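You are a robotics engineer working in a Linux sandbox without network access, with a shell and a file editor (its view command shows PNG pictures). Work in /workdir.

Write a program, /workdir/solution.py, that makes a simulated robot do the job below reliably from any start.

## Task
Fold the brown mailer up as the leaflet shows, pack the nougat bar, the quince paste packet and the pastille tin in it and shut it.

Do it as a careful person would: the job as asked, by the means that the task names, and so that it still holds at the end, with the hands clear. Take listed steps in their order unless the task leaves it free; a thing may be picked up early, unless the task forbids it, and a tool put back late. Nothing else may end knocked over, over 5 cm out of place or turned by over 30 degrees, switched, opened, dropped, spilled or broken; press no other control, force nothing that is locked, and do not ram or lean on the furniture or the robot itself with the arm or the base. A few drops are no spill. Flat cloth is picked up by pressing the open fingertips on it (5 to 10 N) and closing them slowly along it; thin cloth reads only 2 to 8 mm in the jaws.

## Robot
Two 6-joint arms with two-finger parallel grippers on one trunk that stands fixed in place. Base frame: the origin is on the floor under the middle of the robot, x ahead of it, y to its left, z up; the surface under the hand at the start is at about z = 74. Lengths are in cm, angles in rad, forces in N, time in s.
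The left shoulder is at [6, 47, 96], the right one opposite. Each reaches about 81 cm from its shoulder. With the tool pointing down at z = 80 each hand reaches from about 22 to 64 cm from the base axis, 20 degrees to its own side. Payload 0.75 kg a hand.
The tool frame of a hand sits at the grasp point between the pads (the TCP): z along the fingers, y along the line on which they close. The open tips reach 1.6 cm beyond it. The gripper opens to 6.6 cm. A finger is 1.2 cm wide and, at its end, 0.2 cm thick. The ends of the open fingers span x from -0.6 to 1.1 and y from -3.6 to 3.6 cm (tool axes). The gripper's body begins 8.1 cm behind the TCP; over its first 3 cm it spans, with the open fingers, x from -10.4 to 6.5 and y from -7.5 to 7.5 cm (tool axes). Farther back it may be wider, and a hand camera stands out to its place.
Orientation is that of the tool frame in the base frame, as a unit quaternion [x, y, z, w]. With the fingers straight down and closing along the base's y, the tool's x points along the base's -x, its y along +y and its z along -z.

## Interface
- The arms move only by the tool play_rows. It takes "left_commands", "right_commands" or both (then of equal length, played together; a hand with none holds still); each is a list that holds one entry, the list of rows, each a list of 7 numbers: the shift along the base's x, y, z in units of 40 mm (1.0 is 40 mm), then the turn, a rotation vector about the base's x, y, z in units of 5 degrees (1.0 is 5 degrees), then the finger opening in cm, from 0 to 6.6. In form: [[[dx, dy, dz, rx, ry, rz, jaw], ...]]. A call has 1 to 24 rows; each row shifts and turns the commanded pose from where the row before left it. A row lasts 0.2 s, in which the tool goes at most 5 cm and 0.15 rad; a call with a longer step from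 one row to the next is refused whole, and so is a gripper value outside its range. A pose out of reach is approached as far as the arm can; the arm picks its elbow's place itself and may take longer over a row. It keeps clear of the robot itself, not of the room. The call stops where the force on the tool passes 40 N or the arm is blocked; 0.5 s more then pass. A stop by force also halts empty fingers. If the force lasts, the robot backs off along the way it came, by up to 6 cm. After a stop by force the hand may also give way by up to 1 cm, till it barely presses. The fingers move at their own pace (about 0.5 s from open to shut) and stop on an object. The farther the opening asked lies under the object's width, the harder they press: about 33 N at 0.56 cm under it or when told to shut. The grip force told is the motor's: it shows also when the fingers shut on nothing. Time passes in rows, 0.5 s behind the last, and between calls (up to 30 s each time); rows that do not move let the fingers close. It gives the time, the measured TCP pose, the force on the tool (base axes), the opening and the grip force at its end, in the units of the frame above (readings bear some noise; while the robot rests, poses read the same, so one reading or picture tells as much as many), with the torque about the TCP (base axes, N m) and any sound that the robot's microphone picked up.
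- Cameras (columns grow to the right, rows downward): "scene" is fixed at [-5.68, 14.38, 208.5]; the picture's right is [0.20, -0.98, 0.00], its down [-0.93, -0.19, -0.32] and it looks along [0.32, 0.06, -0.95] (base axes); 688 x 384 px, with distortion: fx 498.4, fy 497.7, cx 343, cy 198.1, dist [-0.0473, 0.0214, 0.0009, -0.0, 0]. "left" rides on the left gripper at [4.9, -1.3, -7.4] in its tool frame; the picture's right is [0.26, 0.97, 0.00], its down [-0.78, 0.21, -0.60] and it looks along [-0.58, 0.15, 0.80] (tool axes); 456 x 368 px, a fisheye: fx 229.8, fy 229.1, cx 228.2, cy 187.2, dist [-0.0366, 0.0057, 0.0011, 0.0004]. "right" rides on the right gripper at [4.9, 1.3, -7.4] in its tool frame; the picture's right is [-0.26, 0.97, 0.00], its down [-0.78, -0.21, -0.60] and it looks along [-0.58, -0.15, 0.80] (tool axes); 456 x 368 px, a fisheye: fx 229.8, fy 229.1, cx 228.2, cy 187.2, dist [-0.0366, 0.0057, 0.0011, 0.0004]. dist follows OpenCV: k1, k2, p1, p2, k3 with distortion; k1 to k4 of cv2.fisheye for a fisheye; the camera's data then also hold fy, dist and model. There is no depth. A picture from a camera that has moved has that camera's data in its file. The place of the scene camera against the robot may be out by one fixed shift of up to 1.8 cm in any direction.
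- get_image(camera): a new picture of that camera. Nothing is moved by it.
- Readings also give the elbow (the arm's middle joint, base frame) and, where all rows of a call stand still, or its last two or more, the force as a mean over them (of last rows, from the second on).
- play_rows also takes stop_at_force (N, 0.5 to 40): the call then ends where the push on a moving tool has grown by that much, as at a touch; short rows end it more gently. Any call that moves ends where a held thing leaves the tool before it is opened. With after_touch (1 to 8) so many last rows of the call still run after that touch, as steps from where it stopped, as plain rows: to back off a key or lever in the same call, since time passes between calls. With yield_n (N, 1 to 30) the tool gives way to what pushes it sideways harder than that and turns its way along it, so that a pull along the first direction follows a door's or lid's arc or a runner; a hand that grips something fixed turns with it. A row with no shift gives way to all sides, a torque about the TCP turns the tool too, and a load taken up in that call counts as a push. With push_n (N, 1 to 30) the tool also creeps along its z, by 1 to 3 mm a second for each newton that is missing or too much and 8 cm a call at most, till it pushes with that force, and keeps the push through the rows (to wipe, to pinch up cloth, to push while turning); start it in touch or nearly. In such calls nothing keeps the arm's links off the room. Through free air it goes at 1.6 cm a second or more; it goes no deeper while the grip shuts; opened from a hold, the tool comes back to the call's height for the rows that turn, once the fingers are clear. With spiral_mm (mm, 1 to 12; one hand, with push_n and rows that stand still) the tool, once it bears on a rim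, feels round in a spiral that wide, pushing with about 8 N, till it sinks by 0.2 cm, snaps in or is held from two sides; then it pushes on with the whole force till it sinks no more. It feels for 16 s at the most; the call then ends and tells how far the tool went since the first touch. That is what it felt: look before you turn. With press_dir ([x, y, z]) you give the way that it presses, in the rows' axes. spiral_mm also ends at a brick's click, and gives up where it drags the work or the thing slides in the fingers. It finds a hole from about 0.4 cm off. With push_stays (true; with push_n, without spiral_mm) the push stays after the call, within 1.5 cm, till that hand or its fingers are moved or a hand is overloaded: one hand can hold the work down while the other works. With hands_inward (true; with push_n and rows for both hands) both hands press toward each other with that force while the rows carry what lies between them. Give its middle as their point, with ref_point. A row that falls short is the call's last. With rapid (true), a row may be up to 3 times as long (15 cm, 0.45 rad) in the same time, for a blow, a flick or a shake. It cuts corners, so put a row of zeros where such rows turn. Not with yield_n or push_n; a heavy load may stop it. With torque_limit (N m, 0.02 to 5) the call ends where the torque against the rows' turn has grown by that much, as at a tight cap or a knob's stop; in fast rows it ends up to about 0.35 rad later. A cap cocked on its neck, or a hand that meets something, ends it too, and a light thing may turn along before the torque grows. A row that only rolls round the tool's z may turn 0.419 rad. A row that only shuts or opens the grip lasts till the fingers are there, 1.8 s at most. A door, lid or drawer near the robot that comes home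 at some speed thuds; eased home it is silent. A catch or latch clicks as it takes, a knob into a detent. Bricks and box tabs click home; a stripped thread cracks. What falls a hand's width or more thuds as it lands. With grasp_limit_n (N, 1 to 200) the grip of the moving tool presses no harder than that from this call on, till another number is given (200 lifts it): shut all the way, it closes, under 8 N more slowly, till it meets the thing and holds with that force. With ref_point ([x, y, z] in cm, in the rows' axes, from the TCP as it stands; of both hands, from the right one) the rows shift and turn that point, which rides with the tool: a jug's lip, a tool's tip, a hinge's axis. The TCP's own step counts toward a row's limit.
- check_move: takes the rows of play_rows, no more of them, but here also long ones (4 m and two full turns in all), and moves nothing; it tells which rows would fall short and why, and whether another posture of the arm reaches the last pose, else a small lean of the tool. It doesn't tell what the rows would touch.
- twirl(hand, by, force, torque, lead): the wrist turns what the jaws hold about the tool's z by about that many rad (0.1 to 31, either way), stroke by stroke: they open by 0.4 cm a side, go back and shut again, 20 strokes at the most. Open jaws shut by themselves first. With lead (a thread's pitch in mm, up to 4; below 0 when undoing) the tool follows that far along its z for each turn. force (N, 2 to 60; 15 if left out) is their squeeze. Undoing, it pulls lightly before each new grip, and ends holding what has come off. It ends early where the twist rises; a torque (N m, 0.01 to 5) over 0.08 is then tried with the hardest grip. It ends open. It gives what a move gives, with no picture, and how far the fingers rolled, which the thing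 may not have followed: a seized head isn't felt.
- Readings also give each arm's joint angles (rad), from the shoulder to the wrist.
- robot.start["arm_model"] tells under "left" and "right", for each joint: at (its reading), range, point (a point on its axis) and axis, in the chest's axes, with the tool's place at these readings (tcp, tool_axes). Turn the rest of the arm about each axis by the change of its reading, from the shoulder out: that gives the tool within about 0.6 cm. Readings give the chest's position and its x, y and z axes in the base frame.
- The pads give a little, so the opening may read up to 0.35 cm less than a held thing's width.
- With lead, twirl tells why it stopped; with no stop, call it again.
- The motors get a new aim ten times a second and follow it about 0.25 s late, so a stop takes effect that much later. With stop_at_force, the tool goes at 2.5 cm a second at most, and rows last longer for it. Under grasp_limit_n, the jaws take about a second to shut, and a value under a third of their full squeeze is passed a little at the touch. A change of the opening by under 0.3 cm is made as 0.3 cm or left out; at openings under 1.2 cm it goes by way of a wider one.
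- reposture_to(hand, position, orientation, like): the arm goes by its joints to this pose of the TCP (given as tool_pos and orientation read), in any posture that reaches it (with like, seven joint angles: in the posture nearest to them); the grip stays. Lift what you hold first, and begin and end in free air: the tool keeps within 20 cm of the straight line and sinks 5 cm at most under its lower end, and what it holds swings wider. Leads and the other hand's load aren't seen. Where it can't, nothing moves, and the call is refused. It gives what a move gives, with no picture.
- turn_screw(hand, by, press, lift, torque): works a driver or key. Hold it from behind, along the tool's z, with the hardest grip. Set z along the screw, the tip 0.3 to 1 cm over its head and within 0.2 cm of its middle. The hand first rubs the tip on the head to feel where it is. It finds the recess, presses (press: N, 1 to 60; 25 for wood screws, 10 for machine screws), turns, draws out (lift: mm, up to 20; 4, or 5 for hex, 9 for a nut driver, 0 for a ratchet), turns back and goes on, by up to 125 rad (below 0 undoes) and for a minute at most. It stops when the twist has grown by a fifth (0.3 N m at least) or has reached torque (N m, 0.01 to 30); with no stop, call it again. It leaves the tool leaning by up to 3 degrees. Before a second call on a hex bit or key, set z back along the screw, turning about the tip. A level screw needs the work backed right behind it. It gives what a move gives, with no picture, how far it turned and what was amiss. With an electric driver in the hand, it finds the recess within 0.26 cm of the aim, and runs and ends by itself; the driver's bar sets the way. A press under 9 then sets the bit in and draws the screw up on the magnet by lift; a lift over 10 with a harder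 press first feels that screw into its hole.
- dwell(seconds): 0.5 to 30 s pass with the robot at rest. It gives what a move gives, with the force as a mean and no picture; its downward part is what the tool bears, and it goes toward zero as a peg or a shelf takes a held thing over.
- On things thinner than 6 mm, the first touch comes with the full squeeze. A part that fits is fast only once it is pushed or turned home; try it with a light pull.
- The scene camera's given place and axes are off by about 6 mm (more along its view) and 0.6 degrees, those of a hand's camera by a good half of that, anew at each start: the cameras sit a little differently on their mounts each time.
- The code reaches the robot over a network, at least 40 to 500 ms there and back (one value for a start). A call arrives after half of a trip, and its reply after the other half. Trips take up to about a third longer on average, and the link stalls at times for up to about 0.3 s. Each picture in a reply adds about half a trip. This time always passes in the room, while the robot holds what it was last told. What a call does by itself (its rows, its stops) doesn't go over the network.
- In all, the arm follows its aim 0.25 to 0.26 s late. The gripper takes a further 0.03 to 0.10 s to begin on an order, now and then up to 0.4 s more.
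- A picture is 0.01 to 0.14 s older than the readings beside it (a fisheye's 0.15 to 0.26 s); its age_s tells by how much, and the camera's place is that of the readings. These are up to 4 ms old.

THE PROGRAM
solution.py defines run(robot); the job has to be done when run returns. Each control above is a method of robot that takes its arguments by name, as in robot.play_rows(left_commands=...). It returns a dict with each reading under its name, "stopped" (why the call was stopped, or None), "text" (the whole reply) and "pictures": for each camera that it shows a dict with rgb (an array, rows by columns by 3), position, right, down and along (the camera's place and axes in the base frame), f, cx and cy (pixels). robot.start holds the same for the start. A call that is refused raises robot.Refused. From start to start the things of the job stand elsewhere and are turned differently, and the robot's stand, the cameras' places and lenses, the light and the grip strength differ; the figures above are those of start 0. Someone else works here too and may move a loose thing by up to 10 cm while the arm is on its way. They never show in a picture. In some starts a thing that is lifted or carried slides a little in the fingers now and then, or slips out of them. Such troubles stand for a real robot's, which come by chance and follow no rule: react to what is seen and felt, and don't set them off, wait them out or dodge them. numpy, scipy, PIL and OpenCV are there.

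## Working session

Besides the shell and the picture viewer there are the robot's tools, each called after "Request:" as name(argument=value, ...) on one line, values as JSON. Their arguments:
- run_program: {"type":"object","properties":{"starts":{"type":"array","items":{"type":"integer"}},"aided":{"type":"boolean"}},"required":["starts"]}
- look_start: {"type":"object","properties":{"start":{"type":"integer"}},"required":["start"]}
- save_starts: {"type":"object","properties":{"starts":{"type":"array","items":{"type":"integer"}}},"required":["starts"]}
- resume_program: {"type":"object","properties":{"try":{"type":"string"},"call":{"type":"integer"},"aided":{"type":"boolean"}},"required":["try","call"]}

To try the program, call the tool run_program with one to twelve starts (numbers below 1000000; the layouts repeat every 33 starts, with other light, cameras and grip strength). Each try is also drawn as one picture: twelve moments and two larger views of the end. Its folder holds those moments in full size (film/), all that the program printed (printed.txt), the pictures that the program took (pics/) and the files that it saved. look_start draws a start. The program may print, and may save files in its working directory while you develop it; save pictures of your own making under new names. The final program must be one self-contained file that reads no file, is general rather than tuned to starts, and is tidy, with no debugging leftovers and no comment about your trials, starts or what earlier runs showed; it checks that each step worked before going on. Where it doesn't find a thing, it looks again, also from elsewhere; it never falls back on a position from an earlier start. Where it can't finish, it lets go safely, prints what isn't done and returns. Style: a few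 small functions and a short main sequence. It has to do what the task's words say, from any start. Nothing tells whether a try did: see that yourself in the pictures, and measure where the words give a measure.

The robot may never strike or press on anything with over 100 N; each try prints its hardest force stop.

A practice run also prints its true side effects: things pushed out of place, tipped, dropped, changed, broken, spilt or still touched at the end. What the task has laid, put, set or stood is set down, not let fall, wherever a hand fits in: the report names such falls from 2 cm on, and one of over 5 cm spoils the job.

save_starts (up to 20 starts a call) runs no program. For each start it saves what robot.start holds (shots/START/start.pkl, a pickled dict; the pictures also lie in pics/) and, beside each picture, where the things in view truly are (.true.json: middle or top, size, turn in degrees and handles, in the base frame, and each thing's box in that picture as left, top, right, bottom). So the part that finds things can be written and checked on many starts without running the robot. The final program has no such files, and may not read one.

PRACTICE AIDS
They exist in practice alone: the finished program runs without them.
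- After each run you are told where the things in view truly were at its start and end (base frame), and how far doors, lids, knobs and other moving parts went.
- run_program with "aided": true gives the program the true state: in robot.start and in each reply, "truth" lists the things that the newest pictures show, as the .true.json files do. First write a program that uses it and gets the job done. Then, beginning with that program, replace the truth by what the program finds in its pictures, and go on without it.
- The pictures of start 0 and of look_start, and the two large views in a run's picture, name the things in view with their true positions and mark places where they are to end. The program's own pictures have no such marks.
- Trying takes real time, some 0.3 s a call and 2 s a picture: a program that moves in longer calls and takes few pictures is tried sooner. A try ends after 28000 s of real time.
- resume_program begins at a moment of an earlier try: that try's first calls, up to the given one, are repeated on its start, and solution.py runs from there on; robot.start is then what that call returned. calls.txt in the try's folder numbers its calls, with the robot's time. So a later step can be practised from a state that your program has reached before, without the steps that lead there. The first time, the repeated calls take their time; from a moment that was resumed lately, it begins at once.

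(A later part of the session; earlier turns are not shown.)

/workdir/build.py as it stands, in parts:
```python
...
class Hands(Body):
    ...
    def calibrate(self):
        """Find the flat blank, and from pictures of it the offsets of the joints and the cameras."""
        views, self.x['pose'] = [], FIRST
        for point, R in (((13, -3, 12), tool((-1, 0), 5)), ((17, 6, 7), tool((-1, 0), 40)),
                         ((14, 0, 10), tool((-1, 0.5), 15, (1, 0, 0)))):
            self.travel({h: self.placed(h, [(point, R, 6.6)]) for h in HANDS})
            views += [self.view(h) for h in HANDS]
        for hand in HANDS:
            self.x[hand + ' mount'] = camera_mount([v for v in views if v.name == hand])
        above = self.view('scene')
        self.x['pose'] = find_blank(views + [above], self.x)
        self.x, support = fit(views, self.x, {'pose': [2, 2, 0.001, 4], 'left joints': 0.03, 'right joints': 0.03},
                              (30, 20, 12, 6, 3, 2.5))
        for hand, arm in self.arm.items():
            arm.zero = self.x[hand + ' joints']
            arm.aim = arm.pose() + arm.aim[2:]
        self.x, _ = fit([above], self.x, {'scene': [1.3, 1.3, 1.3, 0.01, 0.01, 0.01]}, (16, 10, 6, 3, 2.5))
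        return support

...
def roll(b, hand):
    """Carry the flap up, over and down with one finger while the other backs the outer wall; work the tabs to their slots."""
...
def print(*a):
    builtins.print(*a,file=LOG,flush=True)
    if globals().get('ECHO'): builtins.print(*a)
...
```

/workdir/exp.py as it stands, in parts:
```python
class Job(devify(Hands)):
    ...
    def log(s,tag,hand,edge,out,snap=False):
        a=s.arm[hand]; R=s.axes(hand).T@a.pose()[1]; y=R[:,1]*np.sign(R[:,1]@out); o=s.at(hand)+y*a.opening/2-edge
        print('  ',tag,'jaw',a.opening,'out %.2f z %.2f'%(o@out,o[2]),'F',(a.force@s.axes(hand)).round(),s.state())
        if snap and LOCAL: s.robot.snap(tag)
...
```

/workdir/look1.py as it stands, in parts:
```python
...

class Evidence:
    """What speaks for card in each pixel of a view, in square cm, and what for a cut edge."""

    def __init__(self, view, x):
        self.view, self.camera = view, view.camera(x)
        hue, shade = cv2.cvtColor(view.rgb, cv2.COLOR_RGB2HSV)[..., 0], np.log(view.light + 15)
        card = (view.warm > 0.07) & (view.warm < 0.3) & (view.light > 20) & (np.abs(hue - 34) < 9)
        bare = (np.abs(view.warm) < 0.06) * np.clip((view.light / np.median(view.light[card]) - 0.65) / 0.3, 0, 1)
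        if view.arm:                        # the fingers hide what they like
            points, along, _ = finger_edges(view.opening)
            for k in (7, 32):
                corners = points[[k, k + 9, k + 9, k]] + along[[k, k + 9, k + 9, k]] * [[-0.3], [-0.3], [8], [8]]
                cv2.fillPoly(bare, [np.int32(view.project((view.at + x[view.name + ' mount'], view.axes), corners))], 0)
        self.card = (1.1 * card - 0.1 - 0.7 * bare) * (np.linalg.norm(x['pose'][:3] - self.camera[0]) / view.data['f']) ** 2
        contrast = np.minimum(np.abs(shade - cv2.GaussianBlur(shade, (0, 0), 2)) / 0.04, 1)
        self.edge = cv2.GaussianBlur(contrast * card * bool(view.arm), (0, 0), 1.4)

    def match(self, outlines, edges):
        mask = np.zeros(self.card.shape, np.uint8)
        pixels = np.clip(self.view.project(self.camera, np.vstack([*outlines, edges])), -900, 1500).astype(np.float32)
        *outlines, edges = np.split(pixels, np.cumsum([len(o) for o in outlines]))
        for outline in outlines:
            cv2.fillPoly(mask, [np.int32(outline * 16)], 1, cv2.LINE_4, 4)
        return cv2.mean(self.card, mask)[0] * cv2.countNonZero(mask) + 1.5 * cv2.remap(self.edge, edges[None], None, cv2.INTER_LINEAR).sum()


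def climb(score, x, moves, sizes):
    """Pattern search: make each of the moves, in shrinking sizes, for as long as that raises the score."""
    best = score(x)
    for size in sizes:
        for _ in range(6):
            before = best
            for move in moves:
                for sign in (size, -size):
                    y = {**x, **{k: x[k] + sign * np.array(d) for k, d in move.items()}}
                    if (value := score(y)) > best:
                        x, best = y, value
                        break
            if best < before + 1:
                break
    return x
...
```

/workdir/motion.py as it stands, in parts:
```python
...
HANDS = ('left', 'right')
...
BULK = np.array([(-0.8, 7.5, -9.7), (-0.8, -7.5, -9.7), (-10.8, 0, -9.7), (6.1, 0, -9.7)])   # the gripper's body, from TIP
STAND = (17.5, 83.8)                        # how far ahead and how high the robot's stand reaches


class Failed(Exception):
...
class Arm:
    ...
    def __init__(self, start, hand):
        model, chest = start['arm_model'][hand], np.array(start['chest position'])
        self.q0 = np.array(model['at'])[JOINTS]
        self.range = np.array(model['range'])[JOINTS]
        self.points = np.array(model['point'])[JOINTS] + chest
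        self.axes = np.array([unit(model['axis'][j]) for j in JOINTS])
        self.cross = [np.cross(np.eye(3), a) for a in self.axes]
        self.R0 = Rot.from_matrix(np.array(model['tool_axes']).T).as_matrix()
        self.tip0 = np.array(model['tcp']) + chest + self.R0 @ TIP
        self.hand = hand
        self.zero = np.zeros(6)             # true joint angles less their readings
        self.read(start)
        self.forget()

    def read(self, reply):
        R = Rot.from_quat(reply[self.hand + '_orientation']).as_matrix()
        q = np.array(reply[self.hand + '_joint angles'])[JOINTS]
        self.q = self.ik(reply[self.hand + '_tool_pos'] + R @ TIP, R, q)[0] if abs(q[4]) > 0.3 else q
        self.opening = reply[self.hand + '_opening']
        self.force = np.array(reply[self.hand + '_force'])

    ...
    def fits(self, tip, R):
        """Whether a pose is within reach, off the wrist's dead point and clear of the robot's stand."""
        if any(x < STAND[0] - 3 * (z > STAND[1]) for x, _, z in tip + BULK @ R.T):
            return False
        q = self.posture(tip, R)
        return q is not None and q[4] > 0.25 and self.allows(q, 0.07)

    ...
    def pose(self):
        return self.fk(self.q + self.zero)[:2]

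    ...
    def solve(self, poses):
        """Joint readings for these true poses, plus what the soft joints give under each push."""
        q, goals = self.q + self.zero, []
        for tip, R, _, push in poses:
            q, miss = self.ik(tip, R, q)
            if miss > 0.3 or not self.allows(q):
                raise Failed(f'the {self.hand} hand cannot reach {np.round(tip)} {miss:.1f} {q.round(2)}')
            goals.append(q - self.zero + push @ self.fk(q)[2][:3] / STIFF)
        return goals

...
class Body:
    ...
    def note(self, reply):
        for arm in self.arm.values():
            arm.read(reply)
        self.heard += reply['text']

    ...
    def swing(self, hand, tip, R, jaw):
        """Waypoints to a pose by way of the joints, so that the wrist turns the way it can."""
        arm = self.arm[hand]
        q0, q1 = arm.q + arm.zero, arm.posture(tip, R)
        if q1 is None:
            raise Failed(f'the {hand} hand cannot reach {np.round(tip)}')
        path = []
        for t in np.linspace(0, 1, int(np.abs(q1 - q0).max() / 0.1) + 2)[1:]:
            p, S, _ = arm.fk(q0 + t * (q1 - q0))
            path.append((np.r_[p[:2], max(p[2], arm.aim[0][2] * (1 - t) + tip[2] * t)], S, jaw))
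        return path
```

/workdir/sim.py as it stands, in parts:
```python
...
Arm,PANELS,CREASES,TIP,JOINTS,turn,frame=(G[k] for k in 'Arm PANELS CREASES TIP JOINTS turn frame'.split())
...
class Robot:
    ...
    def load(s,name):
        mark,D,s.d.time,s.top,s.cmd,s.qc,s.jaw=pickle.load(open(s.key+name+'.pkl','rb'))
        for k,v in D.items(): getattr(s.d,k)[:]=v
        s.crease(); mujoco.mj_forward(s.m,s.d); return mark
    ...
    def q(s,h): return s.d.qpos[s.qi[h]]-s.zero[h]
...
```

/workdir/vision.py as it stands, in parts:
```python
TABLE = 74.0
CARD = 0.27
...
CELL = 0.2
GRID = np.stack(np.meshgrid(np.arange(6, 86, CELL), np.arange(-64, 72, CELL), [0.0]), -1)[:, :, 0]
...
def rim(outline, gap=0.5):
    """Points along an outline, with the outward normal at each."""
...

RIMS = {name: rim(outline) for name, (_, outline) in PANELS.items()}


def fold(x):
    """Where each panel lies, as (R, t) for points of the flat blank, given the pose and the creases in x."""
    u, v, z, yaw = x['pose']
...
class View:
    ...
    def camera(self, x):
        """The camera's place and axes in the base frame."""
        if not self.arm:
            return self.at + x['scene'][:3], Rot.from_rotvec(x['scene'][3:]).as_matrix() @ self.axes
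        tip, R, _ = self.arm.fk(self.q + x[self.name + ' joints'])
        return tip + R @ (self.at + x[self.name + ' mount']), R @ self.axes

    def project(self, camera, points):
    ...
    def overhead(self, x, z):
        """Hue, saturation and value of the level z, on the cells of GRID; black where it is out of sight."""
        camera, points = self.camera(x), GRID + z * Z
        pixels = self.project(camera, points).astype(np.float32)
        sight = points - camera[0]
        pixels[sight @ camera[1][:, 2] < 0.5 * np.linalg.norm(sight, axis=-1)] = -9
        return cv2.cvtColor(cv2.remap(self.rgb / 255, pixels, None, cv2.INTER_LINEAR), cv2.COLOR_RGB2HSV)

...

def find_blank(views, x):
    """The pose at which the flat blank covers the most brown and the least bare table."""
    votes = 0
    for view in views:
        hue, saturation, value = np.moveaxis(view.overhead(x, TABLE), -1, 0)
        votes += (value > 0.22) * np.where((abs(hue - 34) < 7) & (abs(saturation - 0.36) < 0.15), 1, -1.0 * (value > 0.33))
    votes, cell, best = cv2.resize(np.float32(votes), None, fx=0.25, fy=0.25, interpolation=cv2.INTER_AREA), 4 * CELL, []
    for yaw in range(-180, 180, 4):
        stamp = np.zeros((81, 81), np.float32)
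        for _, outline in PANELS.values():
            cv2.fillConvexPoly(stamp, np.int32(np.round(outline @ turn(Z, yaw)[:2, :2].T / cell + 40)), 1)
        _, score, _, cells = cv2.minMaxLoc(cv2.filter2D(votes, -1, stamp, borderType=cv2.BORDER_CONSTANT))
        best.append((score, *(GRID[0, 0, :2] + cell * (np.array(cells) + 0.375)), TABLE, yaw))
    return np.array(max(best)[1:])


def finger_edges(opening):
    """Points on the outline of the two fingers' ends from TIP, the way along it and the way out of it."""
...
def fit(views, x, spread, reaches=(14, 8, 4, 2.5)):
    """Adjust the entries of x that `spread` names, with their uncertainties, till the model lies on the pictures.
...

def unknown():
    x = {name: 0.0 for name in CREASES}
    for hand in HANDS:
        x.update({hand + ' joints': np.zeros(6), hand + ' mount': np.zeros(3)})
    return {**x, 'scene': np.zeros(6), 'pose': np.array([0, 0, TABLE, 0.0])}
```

View /workdir/tmp/a.png

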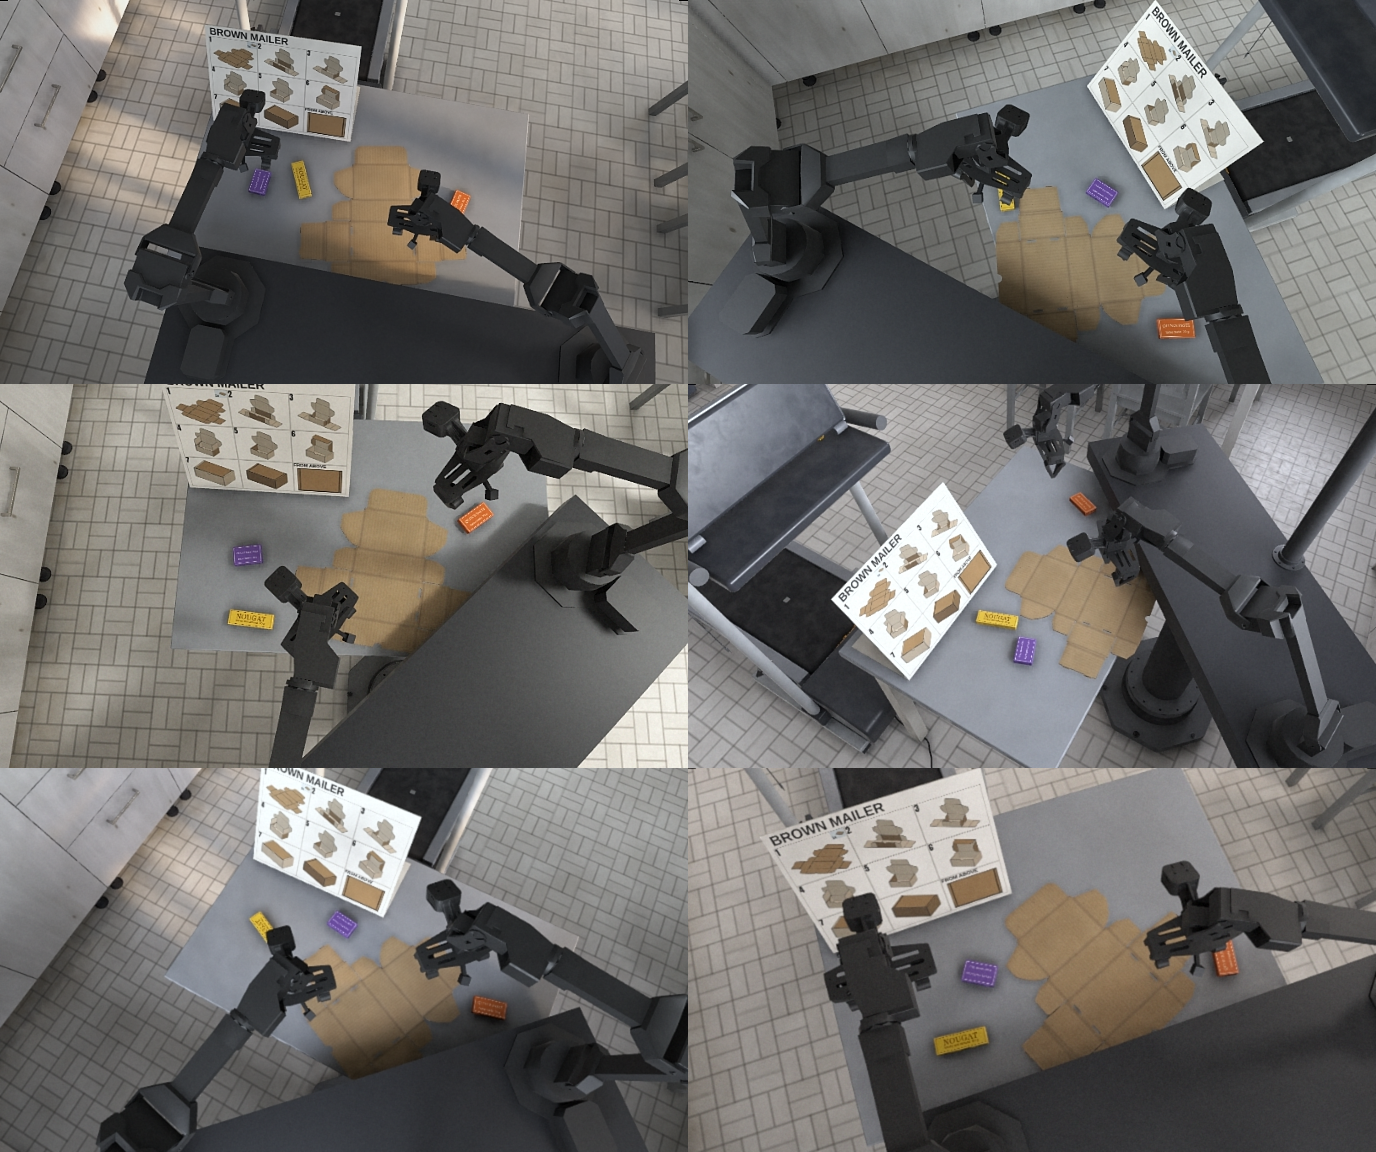

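```bash
cd /workdir; ls runs/042_start16; cat lk.py; python - <<'E'
import pickle,glob,numpy as np
np.set_printoptions(suppress=True,precision=1,linewidth=200)
for d in sorted(glob.glob('runs/04[12]_*')):
    try: V=pickle.load(open(d+'/views.pkl','rb'))
    except Exception as e: print(d,e); continue
    last={}; ev=[]
    for s in V['shots']:
        for n,t in s['truth'].items():
            if 'centre' in t and n in('brown mailer','nougat bar','quince paste packet','pastille tin'):
                c=np.array(t['centre'][:2])
                if n in last and np.linalg.norm(c-last[n])>2.5 and (n=='brown mailer' or s['t']<60): ev.append(f"{n[:5]}@{s['t']:.0f}:{(c-last[n])}")
                last[n]=c
    print(d[5:],*ev)
E
```

```text
calls.txt
film
film.png
log.txt
marks.pkl
pics
printed.txt
solution.py
views.pkl
"""helpers to replay the looks of real runs"""
import pickle,sys,time,glob,numpy as np
for p in ('motion.py','vision.py','hands.py'): exec(open(p).read())
np.set_printoptions(precision=1,suppress=True,linewidth=220)
SHORT={'front':'F','back':'B','lid':'lid','tuck':'tuck'}
for s_,S_ in (('left','L'),('right','R')):
    for a_,b_ in (('outer','o'),('top','t'),('inner','i'),('front ear','fe'),('back ear','be'),('wing','w')): SHORT[s_+' '+a_]=S_+b_
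class Run:
    def __init__(s,name):
        s.name=name; D=pickle.load(open(f'runs/{name}/views.pkl','rb')); s.shots=D['shots']; s.looks=D['looks']; s.arm={h:Arm(D['model'],h) for h in HANDS}
        s.tint={}
        for c in ('scene',*HANDS): s.tint[c]=grey({'rgb':cv2.imdecode(next(x for x in s.shots if x['cam']==c)['pic']['rgb'],1)})
    def view(s,k):
        x=s.shots[k]; a=s.arm.get(x['cam'])
        if a: a.q,a.opening=x['q'],x['opening']
        return View(x['cam'],{**x['pic'],'rgb':cv2.imdecode(x['pic']['rgb'],1)},a,s.tint[x['cam']])
    def look(s,i):
        l=s.looks[i]; return [s.view(k) for k in l['shots']],l['prior'],l['now'],{**l['prior'],**l['ang'],'pose':l['pose']+l['bias']}
def draw(v,xs,size=(456,368)):
    im=(255*np.clip(v.rgb/255.,0,1)[:,:,::-1]**.7).astype(np.uint8).copy(); k=1; o=np.zeros(2)
    if v.name=='scene':
        c=v.camera(xs[0]); m=xs[0]['pose'][:3]+(0,0,4); p=v.project(c,m); r=int(v.data['f']*30/np.linalg.norm(m-c[0])); k=456/(2*r)
        im=cv2.resize(cv2.getRectSubPix(im,(2*r,int(1.6*r)),tuple(map(float,p))),(456,368),interpolation=cv2.INTER_CUBIC); o=p-(r,int(1.6*r)/2)
    for x,col in zip(xs,((0,255,0),(0,0,255),(255,0,0))):
        if x.get('hide'): continue
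        for n,(R,t) in fold(x).items():
            P=np.c_[PANELS[n][1],np.full(len(PANELS[n][1]),CARD/2)]; P=np.vstack([np.linspace(a,b,6) for a,b in zip(P,np.roll(P,-1,0))])
            cv2.polylines(im,[np.int32(np.clip((v.project(v.camera(x),P@R.T+t)-o)*k,-2000,2000)*16)],True,col,1,cv2.LINE_AA,4)
    return im
def sheet(ims,n=3,name='tmp/a.png'):
    ims=ims+[ims[0]*0]*(-len(ims)%n); cv2.imwrite(name,np.vstack([np.hstack(ims[k:k+n]) for k in range(0,len(ims),n)]))
041_start0 quinc@50:[  4.3 -14. ] brown@70:[ 1.9 -9.6] brown@184:[6.7 0.7]
041_start11 brown@80:[  1.4 -12.1] brown@241:[7.6 1.4] brown@268:[-2.1 -2.6]
041_start12 quinc@45:[-4.8 -4.7] brown@91:[ 2.8 -9.9] brown@206:[6.5 0.7] brown@243:[-17.5 -80.2]
041_start13 quinc@52:[13.1 -4.2] brown@72:[-0.1 -9.5] brown@165:[7.7 2.1] brown@193:[-1.8 -2.5]
041_start14 quinc@60:[14.4 -4.1] brown@82:[ 0.6 -9.4] brown@193:[6.9 1.7] brown@225:[-28.1 -42.5]
041_start15 quinc@54:[23.  -4.7] brown@75:[  8.8 -23.2] brown@174:[6.9 1.5]
041_start2 quinc@59:[17.6 -3.6] brown@77:[ 0.3 -8.8] brown@201:[6.7 1.1] brown@233:[-61.  -15.8]
041_start3 quinc@9:[ 6.2 -0.1] quinc@9:[ 3.4 -0.2] brown@88:[  4.7 -11.4] brown@197:[6.4 1.5] brown@225:[-1.9 -2.4]
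041_start5 quinc@37:[-5.8  4.5] brown@85:[  3.3 -12.5] brown@178:[7.6 1.6] brown@228:[  1.5 -14.9] brown@239:[ 0.5 15.9] brown@246:[-2.3 -1.6] brown@273:[-1.3 -5.5]
041_start6 quinc@56:[24.  -5.3] brown@76:[ -2.2 -12.3] brown@232:[6.9 1.6] brown@261:[ 0.4 -8.2]
041_start8 quinc@52:[  4.4 -14.5] brown@74:[  6.8 -12.8] brown@181:[6.5 1.1] brown@212:[-2.3 -2.7]
041_start9 brown@40:[  6.4 -16.8] brown@166:[7.1 0.9] brown@192:[ 0.2 -8.1]
042_start16 quinc@50:[ 4.  -7.1]
042_start17 quinc@55:[19.  -7.3] brown@76:[ 2.9 -9.3] brown@161:[6.8 1.9] brown@639:[-4.9 -0.6]
042_start18 quinc@45:[19.8 -4.9] brown@68:[  2.3 -22.3] brown@147:[7.2 0.8] brown@342:[-1.8 -2.7] brown@666:[-5.  -0.8]
042_start19 quinc@52:[20.5 -5. ] brown@73:[ 5.1 -9.1] brown@161:[6.6 0.6] brown@633:[-5.  -0.9]
042_start20 quinc@56:[15.1 -4.1] brown@74:[  3.8 -11. ] brown@145:[6.8 1.7] brown@626:[-5.1 -0.8]
042_start21 quinc@46:[ -3.  -11.1] brown@65:[ 2.4 -8.7] brown@146:[6.8 1.9] brown@602:[-5.1 -0.8]
042_start22 quinc@53:[11.6  0.4] brown@74:[-0.6 -4.4] brown@164:[7.  1.9] brown@238:[ 3.5 -3.8] brown@248:[-2.9  4.4] brown@737:[-4.7 -1.2]
042_start23 quinc@49:[ 3.4 -5. ] brown@70:[  8.4 -16.6] brown@168:[5.7 0.7] brown@669:[-4.9 -1.1]
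042_start24 quinc@43:[-1.1 -5.9] brown@62:[ 3.8 -9.7] brown@144:[7.2 0.8] brown@573:[-5.  -1.6]
042_start25 quinc@52:[ 7.5 -1.2] brown@77:[  2.8 -14.4] brown@186:[7.2 1. ] brown@459:[-1.7 -2.1]
042_start27 brown@127:[  0.9 -12. ] brown@222:[7.4 2.1] brown@752:[-4.9 -1.2]
042_start28 quinc@58:[20.9 -3.6] brown@84:[ -0.8 -21.8] brown@169:[7.8 1.8] brown@651:[-5.  -0.8]
```

```bash
cd /workdir; python - <<'E'
import re
def sub(f,a,b,n=1):
    s=open(f).read(); assert s.count(a)>=1,(f,a); assert n!=1 or s.count(a)==1,(f,a,s.count(a)); open(f,'w').write(s.replace(a,b))
# ---- motion
sub('motion.py',"STAND = (17.5, 83.8)                        # how far ahead and how high the robot's stand reaches\n","")
sub('motion.py',"""        if any(x < STAND[0] - 3 * (z > STAND[1]) for x, _, z in tip + BULK @ R.T):
            return False
""","""        if any(x - self.caution < (20 if abs(y) > 33 else 17.5 if z < 85 else 14.5) for x, y, z in tip + BULK @ R.T):
            return False
""")
sub('motion.py',"""        self.zero = np.zeros(6)             # true joint angles less their readings
""","""        self.zero = np.zeros(6)             # true joint angles less their readings
        self.caution = 0                    # cm more to keep off the stand, once the arm has been stopped there
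""")
sub('motion.py',"""cannot reach {np.round(tip)} {miss:.1f} {q.round(2)}')""","""cannot reach {np.round(tip)}')""")
sub('motion.py',"""        for arm in self.arm.values():
            arm.read(reply)
        self.heard""","""        for hand, arm in self.arm.items():
            arm.read(reply)
            if re.search(hand + " hand out of reach.*robot's body", reply['text']):
                arm.caution = min(3, arm.caution + 1)
        self.heard""")
# ---- vision
s=open('vision.py').read()
s=s.replace("""RIMS = {name: rim(outline) for name, (_, outline) in PANELS.items()}
""","""RIMS = {name: rim(outline) for name, (_, outline) in PANELS.items()}
CUTS = {name: points[normals @ normals[0] < 0.9] + Z * CARD / 2 for name, (points, normals) in RIMS.items()}
BORDERS = {name: np.vstack([np.linspace((*a, CARD / 2), (*b, CARD / 2), 1 + int(np.linalg.norm(b - a) / 4), False)
                            for a, b in zip(outline, np.roll(outline, -1, 0))]) for name, (_, outline) in PANELS.items()}
""")
old=s[s.index("def find_blank"):s.index("    votes, cell, best")]
s=s.replace(old,'''def brown(view, x):
    """A vote for each cell of GRID: 1 where the view shows card, -1 where it shows something else that is bright."""
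    hue, saturation, value = np.moveaxis(view.overhead(x, TABLE), -1, 0)
    return (value > 0.22) * np.where((abs(hue - 34) < 7) & (abs(saturation - 0.36) < 0.15), 1, -1.0 * (value > 0.33))


def leaflet_side(views, x):
    """The side on which the leaflet stands, told by its drawings of brown card."""
    far = (GRID[..., 0] > 56) & (np.linalg.norm(GRID[..., :2] - x['pose'][:2], axis=-1) > 32)
    drawn = np.zeros(far.shape, np.uint8)
    for view in views:
        drawn |= cv2.morphologyEx(np.uint8(far & (brown(view, x) > 0)), cv2.MORPH_OPEN, np.ones((5, 5)))
        if drawn.sum() * CELL ** 2 > 40:
            return 'left' if np.median(GRID[drawn > 0, 1]) > 5 else 'right'
    raise Failed('the leaflet is not to be seen')


def find_blank(views, x):
    """The pose at which the flat blank covers the most brown and the least bare table."""
    votes = sum(brown(view, x) for view in views)
''')
s=s.replace('''def unknown():''','''class Evidence:
    """What speaks for card in each pixel of a view, in square cm, and what for a cut edge."""

    def __init__(self, view, x):
        self.view, self.camera = view, view.camera(x)
        hue, shade = cv2.cvtColor(view.rgb, cv2.COLOR_RGB2HSV)[..., 0], np.log(view.light + 15)
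        card = (view.warm > 0.07) & (view.warm < 0.3) & (view.light > 20) & (np.abs(hue - 34) < 9)
        usual = np.median(view.light[card] if card.any() else view.light + 1)
        bare = (np.abs(view.warm) < 0.06) * np.clip((view.light / usual - 0.65) / 0.3, 0, 1)
        if view.arm:                        # the fingers may hide card
            points, along, _ = finger_edges(view.opening)
            for k in (7, 32):
                corners = points[[k, k + 9, k + 9, k]] + along[[k, k + 9, k + 9, k]] * [[-0.3], [-0.3], [8], [8]]
                cv2.fillPoly(bare, [np.int32(view.project((view.at + x[view.name + ' mount'], view.axes), corners))], 0)
        self.card = (1.1 * card - 0.1 - 0.7 * bare) * (np.linalg.norm(x['pose'][:3] - self.camera[0]) / view.data['f']) ** 2
        contrast = np.minimum(np.abs(shade - cv2.GaussianBlur(shade, (0, 0), 2)) / 0.04, 1)
        self.edge = cv2.GaussianBlur(contrast * card * bool(view.arm), (0, 0), 1.4)

    def match(self, outlines, edges):
        mask = np.zeros(self.card.shape, np.uint8)
        pixels = np.clip(self.view.project(self.camera, np.vstack([*outlines, edges])), -900, 1500).astype(np.float32)
        *outlines, edges = np.split(pixels, np.cumsum([len(o) for o in outlines]))
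        for outline in outlines:
            cv2.fillPoly(mask, [np.int32(outline * 16)], 1, cv2.LINE_4, 4)
        return (cv2.mean(self.card, mask)[0] * cv2.countNonZero(mask)
                + 1.5 * cv2.remap(self.edge, edges[None], None, cv2.INTER_LINEAR).sum())


def climb(score, x, moves, sizes):
    """Pattern search: make each of the moves, in shrinking sizes, for as long as that raises the score."""
    best = score(x)
    for size in sizes:
        for _ in range(6):
            before = best
            for move in moves:
                for sign in (size, -size):
                    y = {**x, **{k: x[k] + sign * np.array(d) for k, d in move.items()}}
                    if (value := score(y)) > best:
                        x, best = y, value
                        break
            if best < before + 1:
                break
    return x


def locate(views, x, now, offsets):
    """The mailer's pose and creases, which were x before a step and should be `now` after it, and their support.

    The search begins at each of the offsets from the old pose."""
    evidence = [Evidence(view, x) for view in views]
    fast = [k for h in HANDS if x[h + ' outer'] > 80 and x[h + ' top'] > 45 and h + ' top' not in now
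            for k in CREASES if k in ('front', 'back') or h in k and 'wing' not in k]
    loose = [k for k in CREASES if k not in fast and (k in now or abs(x[k]) > 25)]
    now = {k: now[k] for k in loose if k in now}
    slides = [{'pose': d} for d in ((1, 0, 0, 0), (0, 1, 0, 0), (0, 0, 0, 4), (0, 0.5, 0, -4), (0, 0.5, 0, 4))]
    bends = [{k: 8} for k in loose] + [{'back': 8, 'lid': -12}] * ('back' in loose and 'lid' in loose)

    def score(y):
        place = fold(y)
        outlines = [BORDERS[k] @ R.T + t for k, (R, t) in place.items()]
        edges = np.vstack([y['pose'][:3]] + [CUTS[k] @ place[k][0].T + place[k][1] for k in loose if 'ear' in k])
        odd = sum(min(abs(y[k] - x[k]), abs(y[k] - now.get(k, x[k]))) for k in loose)
        return sum(e.match(outlines, edges) for e in evidence) - 0.15 * odd

    starts = [{**y, 'pose': x['pose'] + d} for y in [{**x, **now}] + [x] * bool(now) for d in offsets]
    y = max((climb(score, y, slides, (4, 2, 1, 0.4)) for y in starts), key=score)
    y = climb(score, y, slides + bends, (1, 0.4))
    for k, hoped in now.items():
        y = max(({**y, k: a} for a in [y[k], hoped, *np.arange(min(x[k], hoped) - 30, max(x[k], hoped) + 20, 4)]), key=score)
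    y = climb(score, y, slides + bends, (1, 0.4, 0.2))
    return fit(views, y, {'pose': [0.4, 0.4, 0.001, 1.5], **dict.fromkeys(loose, 2.0)}, (6, 4, 2.5))


def unknown():''')
open('vision.py','w').write(s)
E
cat ev.py es.py; cat loc.py; grep -n "def \|^class" sim.py
```

```text
"""python ev.py PART NPARTS: run locate through the recorded looks, each from the creases that the last one gave"""
exec(open('lk.py').read()); exec(open('look1.py').read())
out=[]; part,n=map(int,sys.argv[1:3]); pat=sys.argv[3] if len(sys.argv)>3 else '04[12]_*'
for name in sorted(p.split('/')[1] for p in glob.glob(f'runs/{pat}/views.pkl'))[part::n]:
    r=Run(name); mine={}
    for i,l in enumerate(r.looks):
        V,prior,now,T=r.look(i)
        for h in HANDS:
            if prior[h+' top']>60 and mine[h+' top']<45: mine.update({'front': 89, 'back': 89, **{f'{h} {n}': 90 for n in ('front ear', 'back ear', 'outer', 'top', 'inner')}})
        prior={**prior,**mine}
        t=time.time(); y,z,sup,loose=locate(V,prior,now); mine={k:z[k] for k in CREASES}
        out.append(dict(run=name,i=i,prior=prior,now=now,T=T,y=y,z=z,sup=sup,dt=time.time()-t,loose=loose,tilt=r.shots[l['shots'][0]]['truth']['brown mailer']['tilt'],cams=''.join(v.name[0] for v in V),fresh=r.shots[l['shots'][0]]['fresh']))
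pickle.dump(out,open(f'tmp/ev{part}.pkl','wb'))
exec(open('lk.py').read())
A=[a for k in (0,1) for a in pickle.load(open(f'tmp/ev{k}.pkl','rb'))]; A.sort(key=lambda a:(a['run'],a['i']))
print(len(A),'time',np.mean([a['dt'] for a in A]).round(2)); lim=float(sys.argv[1]) if len(sys.argv)>1 else 6
for w in 'yz':
    P=np.abs([(a[w]['pose']-a['T']['pose'])[[0,1,3]] for a in A]); print(w,'pose med',np.median(P,0).round(2).tolist(),'95%',np.percentile(P,95,axis=0).round(2).tolist())
    print(w,' '.join(f"{SHORT[k]}:{np.median(e):.1f}/{np.percentile(np.abs(e),95):.0f}" for k in CREASES if len(e:=[a[w][k]-a['T'][k] for a in A if k in a['now']])))
n=0
for a in A:
    d=(a['z']['pose']-a['T']['pose'])[[0,1,3]]; bad={SHORT[k]:f"{a['prior'][k]:.0f}>{a['T'][k]:.0f}:{a['y'][k]:.0f},{a['z'][k]:.0f}"+'?'*(k not in a['fresh']) for k in a['loose'] if abs(a['z'][k]-a['T'][k])>lim}
    if bad or (np.abs(d)>(.6,.6,2.5)).any():
        n+=1
        if n<60: print(a['run'][2:].replace('_start','.'),a['i'],a['cams'],a['sup'],d,f"t{a['tilt']:.0f}"*(a['tilt']>2),' '.join(f'{k}={v}' for k,v in bad.items()))
print(n,'bad')
"""python loc.py START [x,y,yaw|-] [par=val ...] [at=STEP to=STEP]: build and run on my stand-in"""
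import sim,sys,time,os,traceback,pickle
PARTS=open('parts').read().split(); src='\n\n'.join(open(p).read() for p in PARTS); open('build.py','w').write(src)
def val(v):
    try: return eval(v,{},{})
    except Exception: return v
a=sys.argv[1:]; pose=eval(a[1]) if len(a)>1 and a[1]!='-' else None; par={k:val(v) for k,v in(x.split('=') for x in a[2:])}
r=sim.Robot(int(a[0]),par,pose); r.key=f"/workdir/tmp/ck_{par.get('ck',a[0])}_"; os.chdir('tmp'); G={'ECHO':par.get('echo',1),'PAR':par,'LAST':par.get('to')}; t=time.time()
if 'at' in par: G['RESUME']=par['at'],r.load(par['at'])
try: exec(compile(src,'/workdir/build.py','exec'),G); G['run'](r)
except Exception: traceback.print_exc()
print('real',round(time.time()-t),'calls',r.n,'hardest',round(r.hard))
if r.film: r.film=r.film[par.get('f0',0):][:30]; r.save(par.get('out','a')+'.png',6)
13:def xml(start,T,par):
28:    def panel(n,origin):
47:def rays(c):
58:class Robot:
60:    def __init__(s,i,par={},pose=None,seed=0,pics=True):
75:    def store(s,name,mark):
77:    def load(s,name):
81:    def crease(s):
85:    def q(s,h): return s.d.qpos[s.qi[h]]-s.zero[h]
86:    def force(s,h,real=False):
91:    def run(s,t):
106:    def touch(s,prefix):
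114:    def warn(s,w):
116:    def clear(s):
123:    def aim(s,h,p,R):
128:    def play_rows(s,left_commands=None,right_commands=None,push_n=None,press_dir=None,push_stays=False,grasp_limit_n=None,**kw):
133:        def creep(h):
155:    def dwell(s,seconds): s.run(seconds); return s.rep()
156:    def truth(s):
164:    def rep(s,stopped=None,text=''):
170:    def render(s,eye,D,groups=(1,1,1,0,0,0)):
175:    def picture(s,name):
182:    def get_image(s,camera): s.n+=1; s.run(.2); return {**s.rep(),'pictures':{camera:s.picture(camera)}}
183:    def snap(s,tag,eye=(38,-34,30),at=(5,0,6),zoom=1.0):
187:    def save(s,path,cols=5):
```

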